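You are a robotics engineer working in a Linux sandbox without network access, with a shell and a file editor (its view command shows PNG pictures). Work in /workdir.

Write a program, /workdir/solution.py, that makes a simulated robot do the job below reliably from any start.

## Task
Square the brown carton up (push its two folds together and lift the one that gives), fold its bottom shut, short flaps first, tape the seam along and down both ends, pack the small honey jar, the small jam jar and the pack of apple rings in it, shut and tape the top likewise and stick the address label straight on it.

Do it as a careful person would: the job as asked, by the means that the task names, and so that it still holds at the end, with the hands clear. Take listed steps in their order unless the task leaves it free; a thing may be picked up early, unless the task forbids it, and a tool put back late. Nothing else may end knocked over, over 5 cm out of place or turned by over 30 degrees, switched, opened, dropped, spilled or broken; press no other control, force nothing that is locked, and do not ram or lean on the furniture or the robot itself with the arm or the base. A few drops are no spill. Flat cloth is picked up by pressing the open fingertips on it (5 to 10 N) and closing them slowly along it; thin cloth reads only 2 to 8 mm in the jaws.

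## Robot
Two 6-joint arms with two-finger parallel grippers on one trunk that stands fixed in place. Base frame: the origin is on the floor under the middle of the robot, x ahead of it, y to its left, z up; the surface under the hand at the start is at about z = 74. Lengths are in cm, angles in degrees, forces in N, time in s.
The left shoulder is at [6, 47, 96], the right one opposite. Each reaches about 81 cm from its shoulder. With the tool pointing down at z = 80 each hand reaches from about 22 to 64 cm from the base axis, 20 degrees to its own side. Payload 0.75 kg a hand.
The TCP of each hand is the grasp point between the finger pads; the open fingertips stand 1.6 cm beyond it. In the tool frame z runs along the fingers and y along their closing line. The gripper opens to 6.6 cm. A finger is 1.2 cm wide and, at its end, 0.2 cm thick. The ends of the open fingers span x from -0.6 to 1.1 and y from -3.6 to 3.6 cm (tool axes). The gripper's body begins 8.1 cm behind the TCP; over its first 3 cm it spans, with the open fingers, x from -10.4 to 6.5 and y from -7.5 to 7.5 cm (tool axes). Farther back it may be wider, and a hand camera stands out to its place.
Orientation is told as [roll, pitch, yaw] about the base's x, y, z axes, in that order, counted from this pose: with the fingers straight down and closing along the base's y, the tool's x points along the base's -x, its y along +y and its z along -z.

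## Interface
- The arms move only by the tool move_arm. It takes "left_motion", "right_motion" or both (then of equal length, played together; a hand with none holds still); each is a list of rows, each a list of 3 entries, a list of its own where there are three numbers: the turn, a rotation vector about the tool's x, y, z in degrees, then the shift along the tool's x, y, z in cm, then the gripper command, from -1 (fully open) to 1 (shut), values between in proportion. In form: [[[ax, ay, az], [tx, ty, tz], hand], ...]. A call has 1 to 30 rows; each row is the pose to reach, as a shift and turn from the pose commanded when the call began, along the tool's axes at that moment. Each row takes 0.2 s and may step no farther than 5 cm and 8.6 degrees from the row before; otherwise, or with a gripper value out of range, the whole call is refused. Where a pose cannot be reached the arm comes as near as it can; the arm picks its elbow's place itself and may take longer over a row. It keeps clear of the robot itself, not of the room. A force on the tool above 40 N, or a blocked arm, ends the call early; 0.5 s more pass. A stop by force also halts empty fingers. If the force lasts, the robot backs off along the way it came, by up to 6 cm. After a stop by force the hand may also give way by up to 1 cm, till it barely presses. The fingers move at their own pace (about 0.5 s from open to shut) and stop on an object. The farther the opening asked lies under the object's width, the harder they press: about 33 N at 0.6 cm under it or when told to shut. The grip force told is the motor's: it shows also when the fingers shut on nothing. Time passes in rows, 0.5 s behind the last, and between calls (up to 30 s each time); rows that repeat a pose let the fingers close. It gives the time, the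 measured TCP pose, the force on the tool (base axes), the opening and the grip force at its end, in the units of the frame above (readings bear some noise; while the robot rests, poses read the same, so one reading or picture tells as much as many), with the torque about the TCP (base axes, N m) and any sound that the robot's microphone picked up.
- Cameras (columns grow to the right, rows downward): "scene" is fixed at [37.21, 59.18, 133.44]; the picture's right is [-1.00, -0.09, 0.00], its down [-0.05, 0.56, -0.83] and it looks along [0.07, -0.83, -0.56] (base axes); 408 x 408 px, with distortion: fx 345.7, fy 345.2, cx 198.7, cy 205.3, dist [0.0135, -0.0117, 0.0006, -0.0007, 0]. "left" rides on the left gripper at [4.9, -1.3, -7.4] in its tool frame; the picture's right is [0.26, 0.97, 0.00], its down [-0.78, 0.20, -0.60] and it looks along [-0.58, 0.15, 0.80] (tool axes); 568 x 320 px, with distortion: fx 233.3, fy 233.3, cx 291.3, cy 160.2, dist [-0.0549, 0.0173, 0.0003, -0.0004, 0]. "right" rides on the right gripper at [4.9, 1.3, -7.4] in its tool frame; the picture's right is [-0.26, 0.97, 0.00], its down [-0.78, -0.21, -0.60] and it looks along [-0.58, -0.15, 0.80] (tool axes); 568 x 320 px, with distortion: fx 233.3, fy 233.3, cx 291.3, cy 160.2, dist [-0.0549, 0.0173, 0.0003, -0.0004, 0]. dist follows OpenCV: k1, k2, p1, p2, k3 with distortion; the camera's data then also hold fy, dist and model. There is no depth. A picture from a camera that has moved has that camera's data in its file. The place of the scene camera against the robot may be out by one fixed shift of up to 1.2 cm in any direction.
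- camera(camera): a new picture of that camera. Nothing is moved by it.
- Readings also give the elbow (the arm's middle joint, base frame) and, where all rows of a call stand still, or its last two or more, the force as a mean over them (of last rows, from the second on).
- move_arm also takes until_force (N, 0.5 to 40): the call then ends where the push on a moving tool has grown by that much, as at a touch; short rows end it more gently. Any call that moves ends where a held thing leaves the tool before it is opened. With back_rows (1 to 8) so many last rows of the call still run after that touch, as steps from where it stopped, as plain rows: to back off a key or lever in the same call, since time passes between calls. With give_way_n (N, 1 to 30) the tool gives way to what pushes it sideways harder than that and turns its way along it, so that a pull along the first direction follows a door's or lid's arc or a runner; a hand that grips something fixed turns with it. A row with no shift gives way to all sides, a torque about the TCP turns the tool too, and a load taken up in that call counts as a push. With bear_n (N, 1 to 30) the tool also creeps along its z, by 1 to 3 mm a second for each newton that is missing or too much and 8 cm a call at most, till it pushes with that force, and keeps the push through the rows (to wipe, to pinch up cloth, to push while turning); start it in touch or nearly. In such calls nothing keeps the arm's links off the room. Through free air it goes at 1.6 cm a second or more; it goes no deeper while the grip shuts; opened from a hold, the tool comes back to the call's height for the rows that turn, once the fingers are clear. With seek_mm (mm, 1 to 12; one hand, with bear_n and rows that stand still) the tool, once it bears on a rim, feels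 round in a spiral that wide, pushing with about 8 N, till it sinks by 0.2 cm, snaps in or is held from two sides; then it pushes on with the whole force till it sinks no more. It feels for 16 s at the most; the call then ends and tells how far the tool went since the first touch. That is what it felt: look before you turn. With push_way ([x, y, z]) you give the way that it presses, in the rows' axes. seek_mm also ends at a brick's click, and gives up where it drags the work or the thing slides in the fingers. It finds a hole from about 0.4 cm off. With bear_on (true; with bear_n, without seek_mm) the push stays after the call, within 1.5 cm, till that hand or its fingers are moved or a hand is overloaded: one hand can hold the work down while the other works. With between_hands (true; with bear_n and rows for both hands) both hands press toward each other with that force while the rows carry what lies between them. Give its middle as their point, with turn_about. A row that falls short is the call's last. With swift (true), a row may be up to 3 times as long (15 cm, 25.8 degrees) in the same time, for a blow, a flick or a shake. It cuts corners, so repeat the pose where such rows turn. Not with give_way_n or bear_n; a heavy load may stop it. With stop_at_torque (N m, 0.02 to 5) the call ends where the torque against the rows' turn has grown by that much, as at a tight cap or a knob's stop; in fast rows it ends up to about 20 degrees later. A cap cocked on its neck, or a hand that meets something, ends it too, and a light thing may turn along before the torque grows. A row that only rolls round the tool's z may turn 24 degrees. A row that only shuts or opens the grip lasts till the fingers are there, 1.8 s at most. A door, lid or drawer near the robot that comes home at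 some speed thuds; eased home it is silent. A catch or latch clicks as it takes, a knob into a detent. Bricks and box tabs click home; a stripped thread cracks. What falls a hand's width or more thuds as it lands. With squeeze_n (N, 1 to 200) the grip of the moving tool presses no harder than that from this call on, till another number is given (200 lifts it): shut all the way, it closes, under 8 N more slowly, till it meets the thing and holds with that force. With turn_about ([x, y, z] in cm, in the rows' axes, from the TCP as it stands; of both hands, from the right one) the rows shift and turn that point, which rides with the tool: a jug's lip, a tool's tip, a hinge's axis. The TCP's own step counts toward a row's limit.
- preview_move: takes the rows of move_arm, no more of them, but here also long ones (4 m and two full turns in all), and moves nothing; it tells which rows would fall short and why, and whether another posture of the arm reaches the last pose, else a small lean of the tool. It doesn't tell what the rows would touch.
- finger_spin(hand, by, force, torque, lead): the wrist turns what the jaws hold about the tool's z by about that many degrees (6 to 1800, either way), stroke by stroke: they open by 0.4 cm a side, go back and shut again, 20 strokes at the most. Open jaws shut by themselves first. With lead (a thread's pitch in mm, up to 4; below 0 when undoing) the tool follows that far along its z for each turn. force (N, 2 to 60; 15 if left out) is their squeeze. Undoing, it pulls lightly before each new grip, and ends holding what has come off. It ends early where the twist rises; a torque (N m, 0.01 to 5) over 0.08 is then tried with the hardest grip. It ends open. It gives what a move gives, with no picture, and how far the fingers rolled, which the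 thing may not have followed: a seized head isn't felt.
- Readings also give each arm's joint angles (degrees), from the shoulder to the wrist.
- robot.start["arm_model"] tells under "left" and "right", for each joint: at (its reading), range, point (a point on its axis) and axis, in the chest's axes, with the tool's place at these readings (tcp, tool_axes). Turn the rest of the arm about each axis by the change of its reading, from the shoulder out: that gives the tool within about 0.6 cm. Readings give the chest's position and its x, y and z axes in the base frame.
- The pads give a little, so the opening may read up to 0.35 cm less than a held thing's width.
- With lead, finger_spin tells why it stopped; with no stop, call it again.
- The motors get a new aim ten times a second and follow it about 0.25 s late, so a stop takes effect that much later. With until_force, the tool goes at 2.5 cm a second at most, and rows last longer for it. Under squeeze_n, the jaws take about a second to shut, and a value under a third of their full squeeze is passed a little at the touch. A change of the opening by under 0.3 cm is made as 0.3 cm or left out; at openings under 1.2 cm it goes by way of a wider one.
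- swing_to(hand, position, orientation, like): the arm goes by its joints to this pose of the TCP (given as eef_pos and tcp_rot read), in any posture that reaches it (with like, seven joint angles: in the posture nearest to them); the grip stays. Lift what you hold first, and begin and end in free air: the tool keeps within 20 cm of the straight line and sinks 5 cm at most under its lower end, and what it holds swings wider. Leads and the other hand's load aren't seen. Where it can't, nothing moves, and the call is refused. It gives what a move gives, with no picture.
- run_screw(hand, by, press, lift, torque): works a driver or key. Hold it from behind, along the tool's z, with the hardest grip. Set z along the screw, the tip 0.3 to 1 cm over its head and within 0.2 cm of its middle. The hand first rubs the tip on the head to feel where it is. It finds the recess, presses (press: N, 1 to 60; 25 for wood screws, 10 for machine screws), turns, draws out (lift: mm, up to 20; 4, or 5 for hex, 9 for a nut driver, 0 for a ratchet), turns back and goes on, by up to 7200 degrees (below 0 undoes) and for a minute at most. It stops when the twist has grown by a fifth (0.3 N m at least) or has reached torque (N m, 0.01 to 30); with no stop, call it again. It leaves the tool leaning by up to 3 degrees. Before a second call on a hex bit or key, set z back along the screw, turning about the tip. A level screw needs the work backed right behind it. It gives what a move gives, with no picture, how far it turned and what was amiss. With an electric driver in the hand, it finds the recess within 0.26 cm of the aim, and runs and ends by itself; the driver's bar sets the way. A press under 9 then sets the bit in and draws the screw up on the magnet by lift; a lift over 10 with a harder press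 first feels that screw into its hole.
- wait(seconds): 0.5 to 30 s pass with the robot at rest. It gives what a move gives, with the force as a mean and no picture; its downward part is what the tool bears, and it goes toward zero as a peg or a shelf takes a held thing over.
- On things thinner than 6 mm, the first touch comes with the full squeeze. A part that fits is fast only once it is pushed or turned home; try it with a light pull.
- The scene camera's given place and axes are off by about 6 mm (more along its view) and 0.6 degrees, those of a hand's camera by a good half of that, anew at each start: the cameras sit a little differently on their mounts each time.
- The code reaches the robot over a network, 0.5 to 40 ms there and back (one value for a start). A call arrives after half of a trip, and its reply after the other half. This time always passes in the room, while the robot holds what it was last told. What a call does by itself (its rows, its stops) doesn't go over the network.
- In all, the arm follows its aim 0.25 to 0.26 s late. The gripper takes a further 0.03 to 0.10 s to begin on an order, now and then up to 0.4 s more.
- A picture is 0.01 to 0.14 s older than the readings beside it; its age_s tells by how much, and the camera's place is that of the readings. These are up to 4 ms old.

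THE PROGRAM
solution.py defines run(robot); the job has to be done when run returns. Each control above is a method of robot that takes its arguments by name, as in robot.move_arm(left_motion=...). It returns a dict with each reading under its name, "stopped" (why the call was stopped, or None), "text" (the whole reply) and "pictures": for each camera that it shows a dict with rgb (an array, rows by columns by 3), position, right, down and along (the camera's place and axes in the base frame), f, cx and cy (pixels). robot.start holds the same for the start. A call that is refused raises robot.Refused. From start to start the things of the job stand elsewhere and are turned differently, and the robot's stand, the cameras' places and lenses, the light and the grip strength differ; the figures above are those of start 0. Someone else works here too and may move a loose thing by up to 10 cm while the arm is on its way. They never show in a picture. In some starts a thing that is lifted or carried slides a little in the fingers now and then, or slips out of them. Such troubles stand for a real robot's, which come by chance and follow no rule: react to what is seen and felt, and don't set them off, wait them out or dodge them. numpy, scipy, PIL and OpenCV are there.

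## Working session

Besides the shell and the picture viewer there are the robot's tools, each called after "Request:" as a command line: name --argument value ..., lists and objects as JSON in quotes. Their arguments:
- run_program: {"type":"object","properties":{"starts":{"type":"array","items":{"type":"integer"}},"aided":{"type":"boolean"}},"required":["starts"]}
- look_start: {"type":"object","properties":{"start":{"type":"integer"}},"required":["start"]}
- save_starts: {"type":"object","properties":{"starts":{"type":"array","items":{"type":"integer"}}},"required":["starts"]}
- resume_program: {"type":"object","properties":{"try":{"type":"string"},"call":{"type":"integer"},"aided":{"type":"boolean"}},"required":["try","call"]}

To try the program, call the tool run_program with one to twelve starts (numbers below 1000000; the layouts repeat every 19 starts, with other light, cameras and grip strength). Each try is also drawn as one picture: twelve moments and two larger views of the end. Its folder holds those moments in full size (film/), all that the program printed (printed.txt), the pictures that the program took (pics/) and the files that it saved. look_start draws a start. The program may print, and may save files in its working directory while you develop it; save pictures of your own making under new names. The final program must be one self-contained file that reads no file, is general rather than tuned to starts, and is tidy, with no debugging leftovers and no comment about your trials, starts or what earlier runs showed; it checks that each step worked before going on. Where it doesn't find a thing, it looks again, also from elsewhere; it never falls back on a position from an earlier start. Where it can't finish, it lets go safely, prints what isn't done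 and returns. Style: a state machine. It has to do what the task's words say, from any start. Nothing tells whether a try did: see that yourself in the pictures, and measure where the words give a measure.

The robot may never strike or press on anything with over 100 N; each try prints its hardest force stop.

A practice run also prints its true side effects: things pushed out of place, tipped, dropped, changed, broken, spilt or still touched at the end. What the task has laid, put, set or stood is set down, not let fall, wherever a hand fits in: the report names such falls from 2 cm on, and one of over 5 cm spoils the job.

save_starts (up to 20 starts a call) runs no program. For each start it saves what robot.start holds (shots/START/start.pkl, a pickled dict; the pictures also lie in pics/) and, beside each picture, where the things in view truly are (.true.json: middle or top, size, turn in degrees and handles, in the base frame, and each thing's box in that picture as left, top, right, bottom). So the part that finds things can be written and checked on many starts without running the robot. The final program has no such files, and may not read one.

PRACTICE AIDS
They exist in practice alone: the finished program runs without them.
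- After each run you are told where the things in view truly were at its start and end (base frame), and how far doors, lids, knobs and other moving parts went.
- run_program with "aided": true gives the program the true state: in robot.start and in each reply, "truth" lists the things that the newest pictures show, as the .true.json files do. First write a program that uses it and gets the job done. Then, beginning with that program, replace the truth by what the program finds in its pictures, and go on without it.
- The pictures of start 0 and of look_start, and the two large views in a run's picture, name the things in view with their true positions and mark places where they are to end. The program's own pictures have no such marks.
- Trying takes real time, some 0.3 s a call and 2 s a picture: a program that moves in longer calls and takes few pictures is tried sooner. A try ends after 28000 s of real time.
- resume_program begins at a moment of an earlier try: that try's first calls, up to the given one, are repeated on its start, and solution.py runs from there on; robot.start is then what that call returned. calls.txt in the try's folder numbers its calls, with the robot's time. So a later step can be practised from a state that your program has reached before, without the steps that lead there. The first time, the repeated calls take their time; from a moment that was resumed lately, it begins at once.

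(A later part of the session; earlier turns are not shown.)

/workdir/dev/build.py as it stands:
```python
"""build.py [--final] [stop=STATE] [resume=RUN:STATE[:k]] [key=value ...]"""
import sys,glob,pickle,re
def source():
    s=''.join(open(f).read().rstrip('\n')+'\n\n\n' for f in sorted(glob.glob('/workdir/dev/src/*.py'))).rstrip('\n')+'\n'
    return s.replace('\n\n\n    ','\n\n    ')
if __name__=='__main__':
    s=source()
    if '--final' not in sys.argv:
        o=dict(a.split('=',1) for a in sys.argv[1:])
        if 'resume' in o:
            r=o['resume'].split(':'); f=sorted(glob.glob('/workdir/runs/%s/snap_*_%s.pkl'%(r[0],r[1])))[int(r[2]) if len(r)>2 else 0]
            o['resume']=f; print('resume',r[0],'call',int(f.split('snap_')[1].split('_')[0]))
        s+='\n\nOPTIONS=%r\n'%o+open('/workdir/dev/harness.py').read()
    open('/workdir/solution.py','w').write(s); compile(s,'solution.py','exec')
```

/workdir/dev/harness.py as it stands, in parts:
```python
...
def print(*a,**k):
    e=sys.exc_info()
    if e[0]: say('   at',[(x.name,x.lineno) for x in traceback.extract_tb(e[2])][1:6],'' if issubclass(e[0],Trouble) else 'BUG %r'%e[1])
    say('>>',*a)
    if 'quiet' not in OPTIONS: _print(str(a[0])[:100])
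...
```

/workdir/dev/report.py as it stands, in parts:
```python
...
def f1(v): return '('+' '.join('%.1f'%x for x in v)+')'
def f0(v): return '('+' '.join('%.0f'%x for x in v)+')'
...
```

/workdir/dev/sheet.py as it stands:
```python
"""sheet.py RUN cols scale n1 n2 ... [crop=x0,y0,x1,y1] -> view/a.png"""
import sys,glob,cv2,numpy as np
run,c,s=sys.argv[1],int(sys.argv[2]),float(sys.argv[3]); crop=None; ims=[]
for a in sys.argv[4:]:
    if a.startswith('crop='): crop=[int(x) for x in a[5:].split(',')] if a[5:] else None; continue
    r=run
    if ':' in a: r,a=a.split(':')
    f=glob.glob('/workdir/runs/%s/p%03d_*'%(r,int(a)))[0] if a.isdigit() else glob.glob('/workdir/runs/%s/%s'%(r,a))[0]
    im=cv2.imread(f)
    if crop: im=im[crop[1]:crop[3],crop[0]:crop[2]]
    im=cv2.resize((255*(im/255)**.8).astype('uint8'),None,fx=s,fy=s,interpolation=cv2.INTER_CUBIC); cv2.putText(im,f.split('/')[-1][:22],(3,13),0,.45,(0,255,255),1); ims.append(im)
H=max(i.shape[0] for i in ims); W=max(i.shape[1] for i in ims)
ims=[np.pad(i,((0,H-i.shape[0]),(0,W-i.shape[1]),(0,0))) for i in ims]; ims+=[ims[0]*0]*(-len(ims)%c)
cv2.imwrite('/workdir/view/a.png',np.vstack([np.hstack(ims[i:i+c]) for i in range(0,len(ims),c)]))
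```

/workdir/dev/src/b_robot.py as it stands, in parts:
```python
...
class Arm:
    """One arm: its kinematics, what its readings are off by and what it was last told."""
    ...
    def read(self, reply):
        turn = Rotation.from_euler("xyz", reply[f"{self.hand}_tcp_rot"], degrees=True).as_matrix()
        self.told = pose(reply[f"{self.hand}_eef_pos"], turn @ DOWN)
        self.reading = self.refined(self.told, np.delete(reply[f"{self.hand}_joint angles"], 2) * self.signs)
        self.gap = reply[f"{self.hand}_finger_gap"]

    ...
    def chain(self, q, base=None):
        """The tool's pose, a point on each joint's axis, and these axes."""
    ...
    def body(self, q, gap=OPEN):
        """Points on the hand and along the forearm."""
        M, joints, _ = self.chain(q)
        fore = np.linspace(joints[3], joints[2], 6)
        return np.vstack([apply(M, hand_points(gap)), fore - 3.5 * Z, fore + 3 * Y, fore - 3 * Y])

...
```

Request:
run_program --starts '[0,1,2,3,4,5,6,7]' --aided true

```text
start 0: the program ran to its end; ended at 774 s after 468 calls; force stops 0; side effects: none; picture: runs/075_start0/film.png
truly, at the start (base frame, cm): brown carton middle [49.7, -12.4, 74.2], turned -120.0 degrees; small honey jar middle [46.4, 12.6, 78.2], turned -84.0 degrees; brown carton inside top [46.1, -10.3, 81.3], turned -120.0 degrees; small jam jar middle [39.1, 11.8, 78.2], turned -84.0 degrees; pack of apple rings middle [31.8, 11.1, 78.3], turned -84.0 degrees; address label middle [58.0, 11.1, 81.5], turned -87.0 degrees; brown carton back bottom flap middle [35.5, -20.3, 75.1], turned to 0.0 degrees (shut 90.0, open 0.0); brown carton front bottom flap middle [42.5, -8.2, 74.2], turned to 0.0 degrees (shut 90.0, open 0.0); brown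 carton back wall middle [42.8, -24.5, 75.1], turned to 178.0 degrees (shut 90.0, open 0.0); brown carton left bottom flap middle [44.3, -5.8, 74.8], turned to 0.0 degrees (shut 90.0, open 0.0); farm goods board middle [39.1, 11.8, 74.4], turned -84.0 degrees; brown carton left wall middle [51.2, -9.8, 74.8], turned to 2.0 degrees (shut 90.0, open 0.0); brown carton back top flap middle [50.0, -28.7, 75.1], turned to 0.0 degrees (shut 90.0, open 0.0); brown carton front top flap middle [57.0, -16.6, 74.2], turned to 0.0 degrees (shut 90.0, open 0.0); brown carton left top flap middle [58.2, -13.8, 74.8], turned to 0.0 degrees (shut 90.0, open 0.0)
truly, at the end (base frame, cm): brown carton middle [42.9, -7.5, 74.5], turned -135.0 degrees; small honey jar middle [46.4, 12.6, 78.2], turned -84.0 degrees; brown carton inside top [39.8, -4.7, 81.7], turned -135.0 degrees; small jam jar middle [39.1, 11.8, 78.2], turned -84.0 degrees; pack of apple rings middle [31.8, 11.1, 78.3], turned -84.0 degrees; address label middle [58.0, 11.1, 81.5], turned -87.0 degrees; brown carton back top flap middle [38.9, -23.3, 75.0], turned to -1.2 degrees (shut 90.0, open 0.0); brown carton back wall middle [33.0, -17.3, 74.9], turned to 178.0 degrees (shut 90.0, open 0.0); brown carton front top flap middle [48.9, -13.4, 74.5], turned to 0.4 degrees (shut 90.0, open 0.0); brown carton left top flap middle [50.7, -11.0, 75.2], turned to 0.1 degrees (shut 90.0, open 0.0); red tape gun middle [73.1, -37.2, 76.7], turned -72.0 degrees; brown carton back bottom flap middle [27.1, -11.4, 75.0], turned to -0.7 degrees (shut 90.0, open 0.0); brown carton left wall middle [45.1, -5.4, 75.3], turned to 2.0 degrees (shut 90.0, open 0.0)
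truly, parts that move: brown carton back bottom flap turns from 90 (shut) to 0 (open) degrees: 0 at the start, -0.7 to 0 on the way, -0.7 at the end; brown carton front bottom flap turns from 90 (shut) to 0 (open) degrees: 0 at the start, 0 to 0.8 on the way, 0.8 at the end; brown carton back wall turns from 90 (shut) to 0 (open) degrees: 178 at the start, 178 to 178 on the way, 178 at the end; brown carton left bottom flap turns from 90 (shut) to 0 (open) degrees: 0 at the start, -0.3 to 0 on the way, -0.3 at the end; brown carton left wall turns from 90 (shut) to 0 (open) degrees: 2 at the start, 2 to 2 on the way, 2 at the end; brown carton back top flap turns from 90 (shut) to 0 (open) degrees: 0 at the start, -1.2 to 0 on the way, -1.2 at the end; brown carton front top flap turns from 90 (shut) to 0 (open) degrees: 0 at the start, 0 to 0.4 on the way, 0.4 at the end; brown carton left top flap turns from 90 (shut) to 0 (open) degrees: 0 at the start, 0 to 0.1 on the way, 0.1 at the end
0 OK
1 FAIL

start 1: the program ran to its end; ended at 880 s after 560 calls; force stops 1, the hardest at 61 N; side effects: parcel gun on the floor; picture: runs/075_start1/film.png
truly, at the start (base frame, cm): brown carton middle [49.2, -13.9, 74.2], turned -112.0 degrees; small honey jar middle [34.6, 4.4, 78.2], turned -168.0 degrees; brown carton inside top [45.3, -12.3, 81.3], turned -112.0 degrees; small jam jar middle [33.1, 11.5, 78.2], turned -168.0 degrees; pack of apple rings middle [31.5, 18.7, 78.3], turned -168.0 degrees; address label middle [53.9, 9.0, 81.5], turned -63.0 degrees; farm goods board middle [33.1, 11.5, 74.4], turned -168.0 degrees; brown carton front bottom flap middle [41.5, -10.7, 74.2], turned to 0.0 degrees (shut 90.0, open 0.0);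 brown carton left bottom flap middle [43.0, -8.1, 74.8], turned to 0.0 degrees (shut 90.0, open 0.0); brown carton back bottom flap middle [36.2, -23.7, 75.1], turned to 0.0 degrees (shut 90.0, open 0.0); label feeder middle [57.0, 10.6, 77.7], turned -63.0 degrees; brown carton right bottom flap middle [35.4, -26.6, 74.4], turned to -0.0 degrees (shut 90.0, open 0.0); brown carton left wall middle [50.4, -11.1, 74.8], turned to 2.0 degrees (shut 90.0, open 0.0); brown carton back wall middle [43.9, -26.8, 75.1], turned to 178.0 degrees (shut 90.0, open 0.0); brown carton right wall middle [42.8, -29.6, 74.4], turned to 2.0 degrees (shut 90.0, open 0.0); brown carton left top flap middle [57.8, -14.1, 74.8], turned to 0.0 degrees (shut 90.0, open 0.0)
truly, at the end (base frame, cm): brown carton middle [48.3, -10.3, 74.2], turned -123.0 degrees; small honey jar middle [34.6, 4.4, 78.2], turned -168.0 degrees; brown carton inside top [44.7, -8.0, 81.3], turned -123.0 degrees; small jam jar middle [33.1, 11.5, 78.2], turned -168.0 degrees; pack of apple rings middle [31.5, 18.7, 78.3], turned -168.0 degrees; address label middle [53.9, 9.0, 81.5], turned -63.0 degrees; label feeder middle [57.0, 10.6, 77.7], turned -63.0 degrees; farm goods board middle [33.1, 11.5, 74.4], turned -168.0 degrees; brown carton left bottom flap middle [43.2, -3.4, 74.9], turned to -0.7 degrees (shut 90.0, open 0.0); brown carton front bottom flap middle [41.3, -5.7, 74.2], turned to 0.3 degrees (shut 90.0, open 0.0); brown carton left wall middle [49.9, -7.8, 74.8], turned to 2.0 degrees (shut 90.0, open 0.0); brown carton back top flap middle [47.6, -26.6, 75.1], turned to -0.5 degrees (shut 90.0, open 0.0); brown carton left top flap middle [56.6, -12.1, 74.8], turned to -0.2 degrees (shut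 90.0, open 0.0); brown carton back bottom flap middle [33.6, -17.4, 75.1], turned to -0.0 degrees (shut 90.0, open 0.0); brown carton front top flap middle [55.3, -14.9, 74.2], turned to 0.5 degrees (shut 90.0, open 0.0); brown carton back wall middle [40.6, -22.0, 75.1], turned to 178.0 degrees (shut 90.0, open 0.0)
truly, parts that move: brown carton front bottom flap turns from 90 (shut) to 0 (open) degrees: 0 at the start, 0 to 0.3 on the way, 0.3 at the end; brown carton left bottom flap turns from 90 (shut) to 0 (open) degrees: 0 at the start, -0.7 to 0 on the way, -0.7 at the end; brown carton back bottom flap turns from 90 (shut) to 0 (open) degrees: 0 at the start, 0 to 0 on the way, -0 at the end; brown carton right bottom flap turns from 90 (shut) to 0 (open) degrees: -0 at the start, -0 to 0.1 on the way, 0.1 at the end; brown carton left wall turns from 90 (shut) to 0 (open) degrees: 2 at the start, 2 to 2 on the way, 2 at the end; brown carton back wall turns from 90 (shut) to 0 (open) degrees: 178 at the start, 178 to 178 on the way, 178 at the end; brown carton right wall turns from 90 (shut) to 0 (open) degrees: 2 at the start, 2 to 2 on the way, 2 at the end; brown carton left top flap turns from 90 (shut) to 0 (open) degrees: 0 at the start, -0.2 to 0 on the way, -0.2 at the end
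0 OK
1 OK
2 FAIL

start 2: the program ran to its end; ended at 494 s after 332 calls; force stops 0; side effects: none; picture: runs/075_start2/film.png
truly, at the start (base frame, cm): small honey jar middle [46.8, 2.5, 78.2], turned -99.0 degrees; brown carton inside top [46.1, -19.0, 81.3], turned -117.0 degrees; small jam jar middle [39.6, 3.7, 78.2], turned -99.0 degrees; pack of apple rings middle [32.3, 4.8, 78.3], turned -99.0 degrees; address label middle [56.6, -0.7, 81.5], turned -88.0 degrees; brown carton back bottom flap middle [35.9, -29.5, 75.1], turned to 0.0 degrees (shut 90.0, open 0.0); brown carton right bottom flap middle [34.9, -32.4, 74.4], turned to -0.0 degrees (shut 90.0, open 0.0); brown carton back wall middle [43.4, -33.4, 75.1], turned to 178.0 degrees (shut 90.0, open 0.0); brown carton front bottom flap middle [42.4, -17.1, 74.2], turned to 0.0 degrees (shut 90.0, open 0.0); farm goods board middle [39.6, 3.7, 74.4], turned -99.0 degrees; brown carton left bottom flap middle [44.1, -14.6, 74.8], turned to 0.0 degrees (shut 90.0, open 0.0); brown carton right wall middle [42.0, -36.1, 74.4], turned to 2.0 degrees (shut 90.0, open 0.0); brown carton left wall middle [51.2, -18.3, 74.8], turned to 2.0 degrees (shut 90.0, open 0.0); brown carton back top flap middle [50.8, -37.2, 75.1], turned to 0.0 degrees (shut 90.0, open 0.0); brown carton right top flap middle [49.1, -39.7, 74.4], turned to -0.0 degrees (shut 90.0, open 0.0); brown carton front top flap middle [57.2, -24.8, 74.2], turned to 0.0 degrees (shut 90.0, open 0.0)
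truly, at the end (base frame, cm): brown carton middle [49.8, -20.9, 74.2], turned -117.0 degrees; small honey jar middle [46.8, 2.5, 78.2], turned -99.0 degrees; brown carton inside top [46.1, -19.0, 81.3], turned -117.0 degrees; small jam jar middle [39.6, 3.7, 78.2], turned -99.0 degrees; pack of apple rings middle [32.3, 4.8, 78.3], turned -99.0 degrees; address label middle [56.6, -0.7, 81.5], turned -88.0 degrees; farm goods board middle [39.6, 3.7, 74.4], turned -99.0 degrees; label feeder middle [60.1, -0.6, 77.7], turned -88.0 degrees; brown carton left bottom flap middle [44.1, -14.6, 74.8], turned to 0.0 degrees (shut 90.0, open 0.0); brown carton back top flap middle [50.8, -37.2, 75.1], turned to 0.0 degrees (shut 90.0, open 0.0); brown carton front bottom flap middle [42.4, -17.1, 74.2], turned to 0.0 degrees (shut 90.0, open 0.0); brown carton right top flap middle [49.1, -39.7, 74.4], turned to -0.0 degrees (shut 90.0, open 0.0); brown carton back wall middle [43.4, -33.4, 75.1], turned to 178.0 degrees (shut 90.0, open 0.0); brown carton right wall middle [42.0, -36.1, 74.4], turned to 2.0 degrees (shut 90.0, open 0.0)
truly, parts that move: brown carton back bottom flap turns from 90 (shut) to 0 (open) degrees: 0 at the start, 0 to 0 on the way, 0 at the end; brown carton right bottom flap turns from 90 (shut) to 0 (open) degrees: -0 at the start, -0 to -0 on the way, -0 at the end; brown carton back wall turns from 90 (shut) to 0 (open) degrees: 178 at the start, 178 to 178 on the way, 178 at the end; brown carton front bottom flap turns from 90 (shut) to 0 (open) degrees: 0 at the start, 0 to 0 on the way, 0 at the end; brown carton left bottom flap turns from 90 (shut) to 0 (open) degrees: 0 at the start, 0 to 0 on the way, 0 at the end; brown carton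 right wall turns from 90 (shut) to 0 (open) degrees: 2 at the start, 2 to 2 on the way, 2 at the end; brown carton left wall turns from 90 (shut) to 0 (open) degrees: 2 at the start, 2 to 2 on the way, 2 at the end; brown carton back top flap turns from 90 (shut) to 0 (open) degrees: 0 at the start, 0 to 0 on the way, 0 at the end
0 FAIL

start 3: the program ran to its end; ended at 527 s after 330 calls; force stops 1, the hardest at 57 N; side effects: none; picture: runs/075_start3/film.png
truly, at the start (base frame, cm): brown carton middle [50.0, -8.1, 74.2], turned -93.0 degrees; small honey jar middle [30.9, 12.2, 78.2], turned 116.0 degrees; brown carton inside top [45.8, -7.8, 81.3], turned -93.0 degrees; small jam jar middle [37.4, 15.3, 78.2], turned 116.0 degrees; pack of apple rings middle [44.1, 18.5, 78.3], turned 116.0 degrees; address label middle [56.6, 13.9, 81.5], turned -65.0 degrees; brown carton left bottom flap middle [42.2, -4.6, 74.8], turned to 0.0 degrees (shut 90.0, open 0.0); brown carton front bottom flap middle [41.7, -7.6, 74.2], turned to 0.0 degrees (shut 90.0, open 0.0); farm goods board middle [37.4, 15.3, 74.4], turned 116.0 degrees; brown carton back bottom flap middle [40.8, -21.5, 75.1], turned to 0.0 degrees (shut 90.0, open 0.0); brown carton right bottom flap middle [41.0, -24.6, 74.4], turned to -0.0 degrees (shut 90.0, open 0.0); brown carton left wall middle [50.2, -5.0, 74.8], turned to 2.0 degrees (shut 90.0, open 0.0); brown carton back wall middle [49.2, -22.0, 75.1], turned to 178.0 degrees (shut 90.0, open 0.0); brown carton right wall middle [49.0, -25.0, 74.4], turned to 2.0 degrees (shut 90.0, open 0.0); brown carton left top flap middle [58.2, -5.5, 74.8], turned to 0.0 degrees (shut 90.0, open 0.0); brown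 carton front top flap middle [58.4, -8.5, 74.2], turned to 0.0 degrees (shut 90.0, open 0.0)
truly, at the end (base frame, cm): brown carton middle [50.1, -8.0, 74.5], turned -94.0 degrees; small honey jar middle [30.9, 12.2, 78.2], turned 116.0 degrees; brown carton inside top [45.9, -8.0, 81.7], turned -94.0 degrees; small jam jar middle [37.4, 15.3, 78.2], turned 116.0 degrees; pack of apple rings middle [44.1, 18.5, 78.3], turned 116.0 degrees; address label middle [56.6, 13.9, 81.5], turned -65.0 degrees; farm goods board middle [37.4, 15.3, 74.4], turned 116.0 degrees; label feeder middle [59.7, 15.4, 77.7], turned -65.0 degrees; brown carton left bottom flap middle [42.3, -4.5, 75.3], turned to 0.0 degrees (shut 90.0, open 0.0); brown carton left wall middle [50.3, -5.0, 75.3], turned to 2.0 degrees (shut 90.0, open 0.0); brown carton front bottom flap middle [41.7, -7.4, 74.5], turned to 0.1 degrees (shut 90.0, open 0.0); brown carton left top flap middle [58.2, -5.5, 75.3], turned to -0.0 degrees (shut 90.0, open 0.0); red tape gun middle [42.6, -28.1, 79.6], turned 6.0 degrees; brown carton front top flap middle [58.4, -8.6, 74.5], turned to 0.1 degrees (shut 90.0, open 0.0); brown carton right bottom flap middle [41.0, -24.4, 74.2], turned to 0.1 degrees (shut 90.0, open 0.0)
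truly, parts that move: brown carton left bottom flap turns from 90 (shut) to 0 (open) degrees: 0 at the start, 0 to 0 on the way, 0 at the end; brown carton front bottom flap turns from 90 (shut) to 0 (open) degrees: 0 at the start, 0 to 0.1 on the way, 0.1 at the end; brown carton back bottom flap turns from 90 (shut) to 0 (open) degrees: 0 at the start, 0 to 0.1 on the way, 0.1 at the end; brown carton right bottom flap turns from 90 (shut) to 0 (open) degrees: -0 at the start, -0 to 0.1 on the way, 0.1 at the end; brown carton left wall turns from 90 (shut) to 0 (open) degrees: 2 at the start, 2 to 2 on the way, 2 at the end; brown carton back wall turns from 90 (shut) to 0 (open) degrees: 178 at the start, 178 to 178 on the way, 178 at the end; brown carton right wall turns from 90 (shut) to 0 (open) degrees: 2 at the start, 2 to 2 on the way, 2 at the end; brown carton left top flap turns from 90 (shut) to 0 (open) degrees: 0 at the start, 0 to 0 on the way, -0 at the end
0 FAIL

start 4: the program ran to its end; ended at 928 s after 570 calls; force stops 2, the hardest at 60 N; side effects: none; picture: runs/075_start4/film.png
truly, at the start (base frame, cm): brown carton middle [46.0, -5.7, 74.2], turned -80.0 degrees; small honey jar middle [41.3, 23.2, 78.2], turned 1.0 degrees; brown carton inside top [41.8, -6.4, 81.3], turned -80.0 degrees; small jam jar middle [41.4, 15.9, 78.2], turned 1.0 degrees; pack of apple rings middle [41.5, 8.5, 78.3], turned 1.0 degrees; address label middle [52.6, 16.1, 81.5], turned -87.0 degrees; brown carton front bottom flap middle [37.7, -7.1, 74.2], turned to 0.0 degrees (shut 90.0, open 0.0); brown carton left bottom flap middle [37.6, -4.1, 74.8], turned to 0.0 degrees (shut 90.0, open 0.0); brown carton back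 bottom flap middle [40.0, -20.9, 75.1], turned to 0.0 degrees (shut 90.0, open 0.0); brown carton left wall middle [45.5, -2.8, 74.8], turned to 2.0 degrees (shut 90.0, open 0.0); brown carton back wall middle [48.3, -19.5, 75.1], turned to 178.0 degrees (shut 90.0, open 0.0); brown carton left top flap middle [53.3, -1.4, 74.8], turned to 0.0 degrees (shut 90.0, open 0.0); brown carton front top flap middle [54.2, -4.3, 74.2], turned to 0.0 degrees (shut 90.0, open 0.0); brown carton back top flap middle [56.6, -18.1, 75.1], turned to 0.0 degrees (shut 90.0, open 0.0); red tape gun middle [42.4, -37.7, 76.9], turned 19.0 degrees; farm goods board middle [41.4, 15.9, 74.4], turned 1.0 degrees
truly, at the end (base frame, cm): small honey jar middle [41.3, 23.2, 78.2], turned 1.0 degrees; brown carton inside top [40.3, -4.3, 81.8], turned -83.0 degrees; small jam jar middle [41.4, 15.9, 78.2], turned 1.0 degrees; pack of apple rings middle [41.5, 8.7, 78.3], turned 4.0 degrees; address label middle [52.6, 16.1, 81.5], turned -87.0 degrees; red tape gun middle [42.1, -37.9, 76.9], turned 20.0 degrees; farm goods board middle [41.4, 15.9, 74.4], turned 1.0 degrees; label feeder middle [56.1, 16.3, 77.7], turned -87.0 degrees; brown carton left wall middle [44.0, -0.5, 75.4], turned to 2.0 degrees (shut 90.0, open 0.0); brown carton left bottom flap middle [36.1, -1.6, 75.4], turned to -0.0 degrees (shut 90.0, open 0.0); brown carton left top flap middle [51.9, 0.5, 75.4], turned to -0.1 degrees (shut 90.0, open 0.0); brown carton right bottom flap middle [38.6, -21.4, 74.2], turned to 0.2 degrees (shut 90.0, open 0.0); brown carton right wall middle [46.6, -20.4, 74.2], turned to 2.0 degrees (shut 90.0, open 0.0); brown carton back bottom flap middle [37.9, -18.5, 74.9],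 turned to 0.2 degrees (shut 90.0, open 0.0); brown carton front bottom flap middle [36.1, -4.6, 74.6], turned to 0.4 degrees (shut 90.0, open 0.0); brown carton front top flap middle [52.7, -2.4, 74.6], turned to 0.4 degrees (shut 90.0, open 0.0)
truly, parts that move: brown carton front bottom flap turns from 90 (shut) to 0 (open) degrees: 0 at the start, 0 to 0.4 on the way, 0.4 at the end; brown carton left bottom flap turns from 90 (shut) to 0 (open) degrees: 0 at the start, 0 to 0.2 on the way, -0 at the end; brown carton back bottom flap turns from 90 (shut) to 0 (open) degrees: 0 at the start, 0 to 0.3 on the way, 0.2 at the end; brown carton left wall turns from 90 (shut) to 0 (open) degrees: 2 at the start, 2 to 2 on the way, 2 at the end; brown carton back wall turns from 90 (shut) to 0 (open) degrees: 178 at the start, 178 to 178 on the way, 178 at the end; brown carton left top flap turns from 90 (shut) to 0 (open) degrees: 0 at the start, -0.1 to 0 on the way, -0.1 at the end; brown carton front top flap turns from 90 (shut) to 0 (open) degrees: 0 at the start, 0 to 0.4 on the way, 0.4 at the end; brown carton back top flap turns from 90 (shut) to 0 (open) degrees: 0 at the start, 0 to 0.2 on the way, 0.2 at the end
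0 OK
1 OK
2 OK

start 5: the program ran to its end; ended at 533 s after 340 calls; force stops 0; side effects: none; picture: runs/075_start5/film.png
truly, at the start (base frame, cm): brown carton middle [53.9, -19.5, 74.2], turned -92.0 degrees; small honey jar middle [51.8, 6.0, 78.2], turned -119.0 degrees; brown carton inside top [49.7, -19.4, 81.3], turned -92.0 degrees; small jam jar middle [45.4, 9.5, 78.2], turned -119.0 degrees; pack of apple rings middle [39.0, 13.1, 78.3], turned -119.0 degrees; address label middle [63.1, 9.8, 81.5], turned -111.0 degrees; brown carton front bottom flap middle [45.5, -19.3, 74.2], turned to 0.0 degrees (shut 90.0, open 0.0); brown carton left bottom flap middle [46.0, -16.3, 74.8], turned to 0.0 degrees (shut 90.0, open 0.0); brown carton back bottom flap middle [45.1, -33.3, 75.1], turned to 0.0 degrees (shut 90.0, open 0.0); brown carton left wall middle [53.9, -16.5, 74.8], turned to 2.0 degrees (shut 90.0, open 0.0); brown carton back wall middle [53.5, -33.5, 75.1], turned to 178.0 degrees (shut 90.0, open 0.0); brown carton left top flap middle [61.9, -16.8, 74.8], turned to 0.0 degrees (shut 90.0, open 0.0); brown carton front top flap middle [62.2, -19.8, 74.2], turned to 0.0 degrees (shut 90.0, open 0.0); brown carton back top flap middle [61.9, -33.8, 75.1], turned to 0.0 degrees (shut 90.0, open 0.0); red tape gun middle [50.6, -53.7, 76.9], turned 2.0 degrees; farm goods board middle [45.4, 9.5, 74.4], turned -119.0 degrees
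truly, at the end (base frame, cm): brown carton middle [53.3, -18.8, 74.5], turned -93.0 degrees; small honey jar middle [51.8, 6.0, 78.2], turned -119.0 degrees; brown carton inside top [49.1, -18.9, 81.7], turned -93.0 degrees; small jam jar middle [45.4, 9.5, 78.2], turned -119.0 degrees; pack of apple rings middle [39.0, 13.1, 78.3], turned -119.0 degrees; address label middle [63.1, 9.8, 81.5], turned -111.0 degrees; red tape gun middle [59.2, -44.8, 79.5], turned 145.0 degrees; brown carton back bottom flap middle [44.2, -32.4, 74.9], turned to 0.0 degrees (shut 90.0, open 0.0); brown carton back wall middle [52.6, -32.8, 74.9], turned to 178.0 degrees (shut 90.0, open 0.0); brown carton back top flap middle [61.0, -33.3, 74.9], turned to 0.3 degrees (shut 90.0, open 0.0); brown carton front bottom flap middle [45.0, -18.4, 74.5], turned to 0.0 degrees (shut 90.0, open 0.0); brown carton left bottom flap middle [45.5, -15.4, 75.3], turned to 0.2 degrees (shut 90.0, open 0.0); brown carton left wall middle [53.5, -15.9, 75.3], turned to 2.0 degrees (shut 90.0, open 0.0); farm goods board middle [45.4, 9.5, 74.4], turned -119.0 degrees; brown carton front top flap middle [61.7, -19.3, 74.5], turned to 0.4 degrees (shut 90.0, open 0.0); label feeder middle [66.4, 8.6, 77.7], turned -111.0 degrees
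truly, parts that move: brown carton front bottom flap turns from 90 (shut) to 0 (open) degrees: 0 at the start, 0 to 0 on the way, 0 at the end; brown carton left bottom flap turns from 90 (shut) to 0 (open) degrees: 0 at the start, 0 to 0.2 on the way, 0.2 at the end; brown carton back bottom flap turns from 90 (shut) to 0 (open) degrees: 0 at the start, 0 to 0 on the way, 0 at the end; brown carton left wall turns from 90 (shut) to 0 (open) degrees: 2 at the start, 2 to 2 on the way, 2 at the end; brown carton back wall turns from 90 (shut) to 0 (open) degrees: 178 at the start, 178 to 178 on the way, 178 at the end; brown carton left top flap turns from 90 (shut) to 0 (open) degrees: 0 at the start, 0 to 0.1 on the way, 0.1 at the end; brown carton front top flap turns from 90 (shut) to 0 (open) degrees: 0 at the start, 0 to 0.4 on the way, 0.4 at the end; brown carton back top flap turns from 90 (shut) to 0 (open) degrees: 0 at the start, 0 to 0.3 on the way, 0.3 at the end
0 FAIL

start 6: the program ran to its end; ended at 895 s after 534 calls; force stops 0; side effects: none; picture: runs/075_start6/film.png
truly, at the start (base frame, cm): brown carton middle [45.3, -9.0, 74.2], turned -98.0 degrees; small honey jar middle [30.5, 24.0, 78.2], turned 7.0 degrees; brown carton inside top [41.1, -8.5, 81.3], turned -98.0 degrees; small jam jar middle [31.4, 16.7, 78.2], turned 7.0 degrees; pack of apple rings middle [32.3, 9.4, 78.3], turned 7.0 degrees; address label middle [57.7, 14.6, 81.5], turned -74.0 degrees; brown carton back bottom flap middle [35.1, -21.8, 75.1], turned to 0.0 degrees (shut 90.0, open 0.0); brown carton back wall middle [43.4, -22.9, 75.1], turned to 178.0 degrees (shut 90.0, open 0.0); brown carton front bottom flap middle [37.0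, -7.9, 74.2], turned to 0.0 degrees (shut 90.0, open 0.0); brown carton left bottom flap middle [37.8, -5.0, 74.8], turned to 0.0 degrees (shut 90.0, open 0.0); brown carton left wall middle [45.7, -6.0, 74.8], turned to 2.0 degrees (shut 90.0, open 0.0); brown carton back top flap middle [51.7, -24.0, 75.1], turned to 0.0 degrees (shut 90.0, open 0.0); brown carton front top flap middle [53.6, -10.1, 74.2], turned to 0.0 degrees (shut 90.0, open 0.0); brown carton left top flap middle [53.6, -7.1, 74.8], turned to 0.0 degrees (shut 90.0, open 0.0); farm goods board middle [31.4, 16.7, 74.4], turned 7.0 degrees; red tape gun middle [43.6, -43.8, 76.9], turned 6.0 degrees
truly, at the end (base frame, cm): brown carton middle [43.4, -4.1, 74.2], turned -92.0 degrees; small honey jar middle [30.5, 24.0, 78.2], turned 7.0 degrees; brown carton inside top [39.2, -4.0, 81.3], turned -92.0 degrees; small jam jar middle [31.4, 16.7, 78.2], turned 7.0 degrees; pack of apple rings middle [32.3, 9.4, 78.3], turned 7.0 degrees; address label middle [57.7, 14.6, 81.5], turned -74.0 degrees; red tape gun middle [43.3, -43.8, 76.9], turned 7.0 degrees; brown carton right wall middle [42.8, -21.1, 74.4], turned to 2.0 degrees (shut 90.0, open 0.0); brown carton right top flap middle [50.8, -21.4, 74.4], turned to 0.1 degrees (shut 90.0, open 0.0); brown carton right bottom flap middle [34.8, -20.8, 74.4], turned to 0.1 degrees (shut 90.0, open 0.0); brown carton back wall middle [42.9, -18.1, 75.1], turned to 178.0 degrees (shut 90.0, open 0.0); brown carton back top flap middle [51.3, -18.4, 75.0], turned to 0.2 degrees (shut 90.0, open 0.0); brown carton back bottom flap middle [34.5, -17.8, 75.0], turned to 0.2 degrees (shut 90.0, open 0.0); label feeder middle [61.0, 15.5, 77.7],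 turned -74.0 degrees
truly, parts that move: brown carton back bottom flap turns from 90 (shut) to 0 (open) degrees: 0 at the start, 0 to 0.2 on the way, 0.2 at the end; brown carton back wall turns from 90 (shut) to 0 (open) degrees: 178 at the start, 178 to 178 on the way, 178 at the end; brown carton front bottom flap turns from 90 (shut) to 0 (open) degrees: 0 at the start, 0 to 0.3 on the way, 0.3 at the end; brown carton left bottom flap turns from 90 (shut) to 0 (open) degrees: 0 at the start, -1.1 to 0 on the way, -1.1 at the end; brown carton left wall turns from 90 (shut) to 0 (open) degrees: 2 at the start, 2 to 2 on the way, 2 at the end; brown carton back top flap turns from 90 (shut) to 0 (open) degrees: 0 at the start, 0 to 0.2 on the way, 0.2 at the end; brown carton front top flap turns from 90 (shut) to 0 (open) degrees: 0 at the start, 0 to 0.1 on the way, 0.1 at the end; brown carton left top flap turns from 90 (shut) to 0 (open) degrees: 0 at the start, 0 to 0.2 on the way, 0.2 at the end
0 OK
1 OK
2 OK

start 7: the program ran to its end; ended at 1018 s after 637 calls; force stops 0; side effects: none; picture: runs/075_start7/film.png
truly, at the start (base frame, cm): brown carton middle [50.6, -15.6, 74.2], turned -70.0 degrees; small honey jar middle [45.4, 9.5, 78.2], turned -89.0 degrees; brown carton inside top [46.7, -17.1, 81.3], turned -70.0 degrees; small jam jar middle [38.1, 9.4, 78.2], turned -89.0 degrees; pack of apple rings middle [30.7, 9.3, 78.3], turned -89.0 degrees; address label middle [57.6, 8.6, 81.5], turned -89.0 degrees; brown carton left bottom flap middle [42.1, -15.6, 74.8], turned to 0.0 degrees (shut 90.0, open 0.0); brown carton front bottom flap middle [42.8, -18.5, 74.2], turned to 0.0 degrees (shut 90.0,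 open 0.0); brown carton left wall middle [49.6, -12.8, 74.8], turned to 2.0 degrees (shut 90.0, open 0.0); brown carton back bottom flap middle [47.6, -31.6, 75.1], turned to 0.0 degrees (shut 90.0, open 0.0); farm goods board middle [38.1, 9.4, 74.4], turned -89.0 degrees; brown carton back wall middle [55.5, -28.7, 75.1], turned to 178.0 degrees (shut 90.0, open 0.0); brown carton left top flap middle [57.1, -10.0, 74.8], turned to 0.0 degrees (shut 90.0, open 0.0); brown carton front top flap middle [58.5, -12.7, 74.2], turned to 0.0 degrees (shut 90.0, open 0.0); brown carton back top flap middle [63.3, -25.8, 75.1], turned to 0.0 degrees (shut 90.0, open 0.0); label feeder middle [61.1, 8.6, 77.7], turned -89.0 degrees
truly, at the end (base frame, cm): brown carton middle [50.3, -15.3, 74.2], turned -69.0 degrees; small honey jar middle [45.4, 9.5, 78.2], turned -89.0 degrees; brown carton inside top [46.3, -16.8, 81.3], turned -69.0 degrees; small jam jar middle [38.1, 9.4, 78.2], turned -89.0 degrees; pack of apple rings middle [30.7, 9.3, 78.3], turned -89.0 degrees; address label middle [57.6, 8.6, 81.5], turned -89.0 degrees; red tape gun middle [28.7, -31.2, 76.7], turned 36.0 degrees; brown carton back bottom flap middle [47.4, -31.3, 75.0], turned to 0.5 degrees (shut 90.0, open 0.0); brown carton back wall middle [55.2, -28.4, 75.1], turned to 178.0 degrees (shut 90.0, open 0.0); brown carton front bottom flap middle [42.4, -18.2, 74.2], turned to 0.3 degrees (shut 90.0, open 0.0); brown carton left bottom flap middle [41.7, -15.3, 74.8], turned to 0.1 degrees (shut 90.0, open 0.0); brown carton back top flap middle [63.0, -25.4, 75.0], turned to 0.3 degrees (shut 90.0, open 0.0); brown carton left wall middle [49.2, -12.5, 74.8], turned to 2.0 degrees (shut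 90.0, open 0.0); label feeder middle [61.1, 8.6, 77.7], turned -89.0 degrees; brown carton front top flap middle [58.1, -12.3, 74.2], turned to 0.0 degrees (shut 90.0, open 0.0); farm goods board middle [38.1, 9.4, 74.4], turned -89.0 degrees
truly, parts that move: brown carton left bottom flap turns from 90 (shut) to 0 (open) degrees: 0 at the start, -0.6 to 0.1 on the way, 0.1 at the end; brown carton front bottom flap turns from 90 (shut) to 0 (open) degrees: 0 at the start, 0 to 0.7 on the way, 0.3 at the end; brown carton left wall turns from 90 (shut) to 0 (open) degrees: 2 at the start, 2 to 2 on the way, 2 at the end; brown carton back bottom flap turns from 90 (shut) to 0 (open) degrees: 0 at the start, 0 to 0.5 on the way, 0.5 at the end; brown carton back wall turns from 90 (shut) to 0 (open) degrees: 178 at the start, 178 to 178 on the way, 178 at the end; brown carton left top flap turns from 90 (shut) to 0 (open) degrees: 0 at the start, 0 to 0.5 on the way, 0.4 at the end; brown carton front top flap turns from 90 (shut) to 0 (open) degrees: 0 at the start, 0 to 0 on the way, 0 at the end; brown carton back top flap turns from 90 (shut) to 0 (open) degrees: 0 at the start, 0 to 0.3 on the way, 0.3 at the end
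0 OK
1 OK
2 FAIL
```

```bash
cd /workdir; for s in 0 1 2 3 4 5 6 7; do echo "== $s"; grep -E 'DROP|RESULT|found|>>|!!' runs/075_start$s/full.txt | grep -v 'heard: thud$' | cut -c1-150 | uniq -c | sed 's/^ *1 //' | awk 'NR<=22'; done
```

```text
== 0
DROP 3 (52 -33 111)
   found 0 (61.4 -38.1 122.4 74.3) true (61.4 -38.3 76.9) yaw 121 tilt 0 home (44.9 -47.6 6.3)
   found 0 (45.1 -47.4 6.9 74.0) true (44.7 -47.4 76.9) yaw 6 tilt 0 home (44.9 -47.6 6.3)
RESULT 0 OK (44.7 -47.4 76.9) yaw 6 tilt 0
DROP 2 (51 -39 108)
   found 1 (67.7 -39.5 -101.6 73.9) true (67.7 -39.1 76.7) yaw -101 tilt 176 home (44.9 -47.6 6.3)
>> fetch_gun: there is no room to fetch the tape gun
   found 1 (70.0 -38.8 -92.4 74.2) true (70.1 -38.6 76.7) yaw -93 tilt 175 home (44.9 -47.6 6.3)
>> fetch_gun: there is no room to fetch the tape gun
   found 1 (72.1 -37.9 -83.6 74.1) true (72.2 -37.6 76.8) yaw -83 tilt 174 home (44.9 -47.6 6.3)
>> fetch_gun: there is no room to fetch the tape gun
   found 1 (73.8 -36.7 -72.3 74.1) true (73.7 -36.5 76.7) yaw -73 tilt 175 home (44.9 -47.6 6.3)
>> fetch_gun: there is no room to fetch the tape gun
RESULT 1 FAIL (73.7 -36.4 76.7) yaw -72 tilt 176
== 1
DROP 1 (49 -43 107)
   found 0 (52.5 -45.3 64.8 74.1) true (52.3 -45.7 76.9) yaw 64 tilt 0 home (44.4 -46.0 3.2)
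   found 0 (44.8 -46.3 1.2 74.1) true (44.4 -46.4 76.9) yaw 1 tilt 0 home (44.4 -46.0 3.2)
RESULT 0 OK (44.4 -46.4 76.9) yaw 1 tilt 0
DROP 1 (49 -43 107)
   found 1 (26.5 -53.7 86.0 74.0) true (26.4 -54.0 76.7) yaw 86 tilt 176 home (44.4 -46.0 3.2)
   found 0 (44.1 -46.0 2.6 74.0) true (43.6 -46.2 76.9) yaw 2 tilt 0 home (44.4 -46.0 3.2)
RESULT 1 OK (43.6 -46.2 76.9) yaw 2 tilt 0
DROP 1 (49 -43 107)
  !! 399  heard: thud, thud, thud
  !! 424 fetch_gun:1863 stopped (right hand):  at 61 N
>> fetch_gun: stopped (right hand): the force on the tool passed its limit at 61 N (the readings are from after the stop); the commanded pose is now t
      2 >> fetch_gun: the fallen tape gun is not found
  !! 554 fetch_gun:1863 stopped (right hand): the arm was blocked (hand on something outside); the commanded pose is now the measured one
>> fetch_gun: stopped (right hand): the arm was blocked (hand on something outside); the commanded pose is now the measured one
RESULT 2 FAIL (43.6 -46.2 76.9) yaw 2 tilt 0
== 2
DROP 0 (47 -61 102)
      4 >> fetch_gun: the fallen tape gun is not found
RESULT 0 FAIL (30.5 -62.2 78.1) yaw -2 tilt 90
== 3
DROP 1 (49 -41 107)
      2 >> fetch_gun: the fallen tape gun is not found
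  !! 270 fetch_gun:1863 stopped (right hand):  at 57 N
>> fetch_gun: stopped (right hand): the force on the tool passed its limit at 57 N (the readings are from after the stop); the commanded pose is now t
>> fetch_gun: the fallen tape gun is not found
RESULT 0 FAIL (42.6 -27.2 79.6) yaw 6 tilt 88
== 4
DROP 2 (50 -35 112)
  !! 121  heard: thud, thud
   found 1 (58.8 -30.7 -108.1 73.9) true (58.8 -30.3 76.7) yaw -108 tilt 176 home (42.4 -37.7 20.1)
   found 0 (42.1 -37.9 20.8 74.0) true (42.0 -38.0 76.9) yaw 20 tilt 0 home (42.4 -37.7 20.1)
RESULT 0 OK (42.0 -38.0 76.9) yaw 20 tilt 0
DROP 0 (44 -39 103)
  !! 273 fetch_gun:1863 stopped (right hand):  at 46 N
>> fetch_gun: stopped (right hand): the force on the tool passed its limit at 46 N (the readings are from after the stop); the commanded pose is now t
  !! 297 fetch_gun:1863 stopped (right hand): the arm was blocked; the commanded pose is now the measured one
>> fetch_gun: stopped (right hand): the arm was blocked; the commanded pose is now the measured one
   found 0 (32.5 -47.0 -46.3 74.0) true (32.5 -46.8 76.9) yaw -47 tilt 0 home (42.4 -37.7 20.1)
   found 0 (42.5 -37.8 21.0 74.1) true (42.4 -37.8 76.9) yaw 20 tilt 0 home (42.4 -37.7 20.1)
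RESULT 1 OK (42.4 -37.8 76.9) yaw 20 tilt 0
DROP 1 (47 -37 107)
   found 1 (33.2 -17.6 18.0 75.0) true (32.8 -17.5 77.9) yaw 19 tilt 176 home (42.4 -37.7 20.1)
  !! 515 fetch_gun:1863 stopped (right hand):  at 60 N
>> fetch_gun: stopped (right hand): the force on the tool passed its limit at 60 N (the readings are from after the stop); the commanded pose is now t
   found 0 (42.2 -37.9 20.5 74.0) true (42.1 -38.0 76.9) yaw 20 tilt 0 home (42.4 -37.7 20.1)
RESULT 2 OK (42.1 -38.0 76.9) yaw 20 tilt 0
== 5
DROP 3 (52 -33 111)
      4 >> fetch_gun: the fallen tape gun is not found
RESULT 0 FAIL (58.4 -45.5 79.5) yaw 145 tilt 92
== 6
DROP 1 (48 -42 107)
  !! 155  heard: thud, thud
   found 0 (44.1 -51.9 74.4 74.1) true (43.9 -52.0 76.9) yaw 74 tilt 0 home (43.2 -43.6 6.7)
   found 0 (43.5 -43.5 6.6 74.1) true (43.0 -43.5 76.9) yaw 7 tilt 0 home (43.2 -43.6 6.7)
RESULT 0 OK (43.0 -43.5 76.9) yaw 7 tilt 0
DROP 1 (47 -41 105)
   found 0 (45.4 -53.4 53.4 74.1) true (44.9 -53.5 76.9) yaw 53 tilt 0 home (43.2 -43.6 6.7)
   found 0 (44.0 -43.6 7.2 74.1) true (43.6 -43.5 76.9) yaw 7 tilt 0 home (43.2 -43.6 6.7)
RESULT 1 OK (43.6 -43.5 76.9) yaw 7 tilt 0
DROP 0 (46 -45 102)
   found 1 (41.9 -33.5 -10.0 74.0) true (41.5 -33.1 76.7) yaw -9 tilt 175 home (43.2 -43.6 6.7)
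   found 0 (43.0 -43.8 6.9 74.1) true (42.5 -43.7 76.9) yaw 7 tilt 0 home (43.2 -43.6 6.7)
RESULT 2 OK (42.5 -43.7 76.9) yaw 7 tilt 0
== 7
DROP 1 (49 -51 105)
   found 0 (45.2 -57.5 46.0 74.0) true (45.1 -57.8 76.9) yaw 45 tilt 0 home (44.0 -55.3 9.1)
   found 0 (44.6 -55.7 8.1 74.0) true (44.4 -55.8 76.9) yaw 7 tilt 0 home (44.0 -55.3 9.1)
RESULT 0 OK (44.4 -55.8 76.9) yaw 7 tilt 0
DROP 3 (52 -33 118)
  !! 255  heard: thud, thud
   found 1 (58.5 -44.2 118.9 74.1) true (58.6 -44.5 76.8) yaw 119 tilt 176 home (44.0 -55.3 9.1)
   found 0 (43.7 -56.1 6.8 74.0) true (43.5 -56.1 76.9) yaw 6 tilt 0 home (44.0 -55.3 9.1)
RESULT 1 OK (43.5 -56.1 76.9) yaw 6 tilt 0
DROP 0 (45 -57 102)
   found 1 (29.5 -31.2 36.5 73.8) true (29.2 -31.3 76.7) yaw 36 tilt 174 home (44.0 -55.3 9.1)
  !! 440 fetch_gun:1882 right hand out of reach, approached as far as the arm can: row 7 (row 7: the arm would meet the robot's body; short by 0.9 cm 
>> fetch_gun: right hand out of reach, approached as far as the arm can: row 7 (row 7: the arm would meet the robot's body; short by 0.9 cm and 0.0 de
   found 1 (29.4 -31.2 36.6 73.9) true (29.2 -31.3 76.7) yaw 36 tilt 174 home (44.0 -55.3 9.1)
  !! 501 fetch_gun:1882 right hand out of reach, approached as far as the arm can: row 7 (row 7: the arm would meet the robot's body; short by 1.1 cm 
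>> fetch_gun: right hand out of reach, approached as far as the arm can: row 7 (row 7: the arm would meet the robot's body; short by 1.1 cm and 0.0 de
   found 1 (29.4 -31.2 36.9 73.8) true (29.2 -31.3 76.7) yaw 36 tilt 174 home (44.0 -55.3 9.1)
  !! 564 fetch_gun:1882 right hand out of reach, approached as far as the arm can: row 7 (row 7: the arm would meet the robot's body; short by 1.4 cm 
>> fetch_gun: right hand out of reach, approached as far as the arm can: row 7 (row 7: the arm would meet the robot's body; short by 1.4 cm and 0.0 de
   found 1 (29.5 -31.2 36.8 73.8) true (29.2 -31.3 76.7) yaw 36 tilt 174 home (44.0 -55.3 9.1)
  !! 626 fetch_gun:1882 right hand out of reach, approached as far as the arm can: row 7 (row 7: the arm would meet the robot's body; short by 1.4 cm 
>> fetch_gun: right hand out of reach, approached as far as the arm can: row 7 (row 7: the arm would meet the robot's body; short by 1.4 cm and 0.0 de
```

```bash
cd /workdir; cat > /tmp/col.py <<'E'
exec(open('/workdir/dev/vlib.py').read())
ST0=pickle.load(open('/workdir/shots/0/start.pkl','rb'))
for run,ns in (('075_start1',(424,554)),('075_start3',(270,)),('075_start4',(273,297,515)),('075_start7',(440,))):
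    log=pickle.load(open('/workdir/runs/%s/log.pkl'%run,'rb')); a=Arm('right',ST0)
    for n in ns:
        for e in log:
            if n-2<=e['n']<=n and e['kind']!='pic':
                a.read(e['reply']); P=a.body(a.q); M,J,_=a.chain(a.q)
                print(run[-6:],e['n'],e['kind'][:4],'tcp',f0(M[:3,3]),'z',f1(M[:3,2]),'wrist',f0(J[3]),'elbow',f0(J[2]),'q',f0(a.q),'F',f0(e['reply']['right_force']),'xmax %.0f xmin %.0f zmin %.0f'%(P[:,0].max(),P[:,0].min(),P[:,2].min()),'L',f0(e['reply']['left_eef_pos']))
E
python3 /tmp/col.py; for s in 2 3 5; do ls runs/075_start$s | grep right_fetch | sed -n '8,11p' | cut -c2-4 | tr '\n' ' '; echo; done
```

```text
start1 423 swin tcp (48 -54 99) z (0.0 0.3 -1.0) wrist (47 -59 118) elbow (19 -51 124) q (-16 14 86 16 82 23) F (-10 3 -4) xmax 59 xmin 19 zmin 97 L (42 14 104)
start1 424 swin tcp (52 -67 99) z (0.3 0.6 -0.7) wrist (46 -79 113) elbow (23 -60 118) q (-38 33 65 42 91 78) F (9 -7 7) xmax 57 xmin 23 zmin 97 L (42 14 104)
start1 552 swin tcp (50 -33 101) z (-0.2 -0.2 -1.0) wrist (54 -29 121) elbow (26 -39 118) q (21 32 53 -6 109 -61) F (-13 -6 -5) xmax 59 xmin 26 zmin 99 L (42 14 104)
start1 553 swin tcp (55 -51 99) z (-0.2 0.4 -0.9) wrist (59 -59 117) elbow (30 -52 114) q (-13 42 42 21 112 -6) F (-18 4 -5) xmax 70 xmin 30 zmin 97 L (42 14 104)
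start1 554 swin tcp (55 -65 102) z (0.1 0.7 -0.7) wrist (52 -80 115) elbow (28 -63 111) q (-36 50 30 48 114 36) F (6 -4 4) xmax 63 xmin 28 zmin 99 L (42 14 104)
start3 270 swin tcp (51 -70 100) z (0.4 0.4 -0.8) wrist (43 -78 117) elbow (20 -59 120) q (-40 26 70 34 81 162) F (-8 4 2) xmax 55 xmin 20 zmin 97 L (42 14 105)
start4 272 swin tcp (50 -56 102) z (-0.1 0.5 -0.8) wrist (53 -67 119) elbow (25 -55 118) q (-23 32 57 27 110 -7) F (-11 5 -4) xmax 65 xmin 25 zmin 99 L (42 15 104)
start4 273 swin tcp (52 -64 102) z (0.1 0.8 -0.6) wrist (50 -80 114) elbow (26 -62 114) q (-37 44 46 51 114 51) F (11 -7 8) xmax 59 xmin 26 zmin 99 L (42 15 104)
start4 295 swin tcp (49 -40 96) z (-0.4 -0.4 -0.8) wrist (56 -33 113) elbow (28 -41 117) q (16 36 62 -17 111 -41) F (10 2 -1) xmax 62 xmin 28 zmin 94 L (42 15 104)
start4 296 swin tcp (42 -61 95) z (-0.5 0.4 -0.8) wrist (51 -69 111) elbow (25 -56 118) q (-26 32 72 10 113 3) F (12 -6 -1) xmax 59 xmin 25 zmin 93 L (42 15 104)
start4 297 swin tcp (41 -58 97) z (-0.4 0.7 -0.7) wrist (48 -71 111) elbow (23 -57 119) q (-30 29 78 26 114 22) F (-7 5 0) xmax 55 xmin 23 zmin 95 L (42 15 104)
start4 513 wait tcp (49 -64 103) z (0.0 0.7 -0.7) wrist (49 -78 117) elbow (24 -60 117) q (-36 36 52 39 115 40) F (9 16 7) xmax 57 xmin 24 zmin 101 L (42 15 104)
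start4 515 swin tcp (49 -63 104) z (0.1 0.7 -0.7) wrist (47 -77 118) elbow (23 -60 118) q (-36 33 57 41 110 38) F (-9 7 -4) xmax 56 xmin 23 zmin 101 L (42 15 104)
start7 438 wait tcp (24 -33 86) z (-0.3 -0.1 -1.0) wrist (29 -32 106) elbow (11 -44 126) q (34 -1 134 -174 -61 -3) F (4 4 -2) xmax 33 xmin 11 zmin 84 L (50 31 114)
start7 440 move tcp (22 -34 78) z (-0.2 -0.1 -1.0) wrist (27 -33 97) elbow (16 -40 124) q (35 11 143 -174 -39 -4) F (2 0 4) xmax 31 xmin 13 zmin 76 L (50 31 114)
156 160 164 167 
164 168 172 176 
160 164 168 173 
```

```bash
cd /workdir; python3 - <<'E'
import pickle,numpy as np
for s in range(19):
    d=pickle.load(open('shots/%d/start.pkl'%s,'rb')); print(s,np.round(d['pictures']['scene']['position']),end=' ')
E
echo; ls runs/075_start4/film | head -20; python3 dev/sheet.py 075_start2 4 0.6 156 160 164 167 075_start3:164 075_start3:168 075_start3:172 075_start3:176 075_start5:160 075_start5:164 075_start5:168 075_start5:173; cp view/a.png view/b.png; python3 - <<'E'
import cv2,glob,numpy as np
ims=[cv2.imread(sorted(glob.glob('/workdir/runs/075_start%d/film/*'%s))[k]) for s,k in((1,9),(3,9),(4,5),(0,11))]
ims=[cv2.resize(i,(640,480)) for i in ims]
cv2.imwrite('/workdir/view/a.png',np.vstack([np.hstack(ims[:2]),np.hstack(ims[2:])]))
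E
```

```text
0 [ 37.  59. 133.] 1 [ 15. -66. 152.] 2 [  16. -110.  169.] 3 [ 35. -90. 185.] 4 [-14.  47. 180.] 5 [ 14.  71. 177.] 6 [ 28.  72. 141.] 7 [ 31.  54. 144.] 8 [ 15.  79. 165.] 9 [ 38.  55. 139.] 10 [ 49.  72. 142.] 11 [ -5. -84. 169.] 12 [ 41.  45. 168.] 13 [ -9.  37. 160.] 14 [ 26. -57. 157.] 15 [ 30. -74. 137.] 16 [ 15. -78. 141.] 17 [ 12. -79. 139.] 18 [ 40. -61. 148.] 
00_0s.png
01_40s.png
02_82s.png
03_174s.png
04_265s.png
05_376s.png
06_430s.png
07_481s.png
08_565s.png
09_698s.png
10_820s.png
11_928s.png
```

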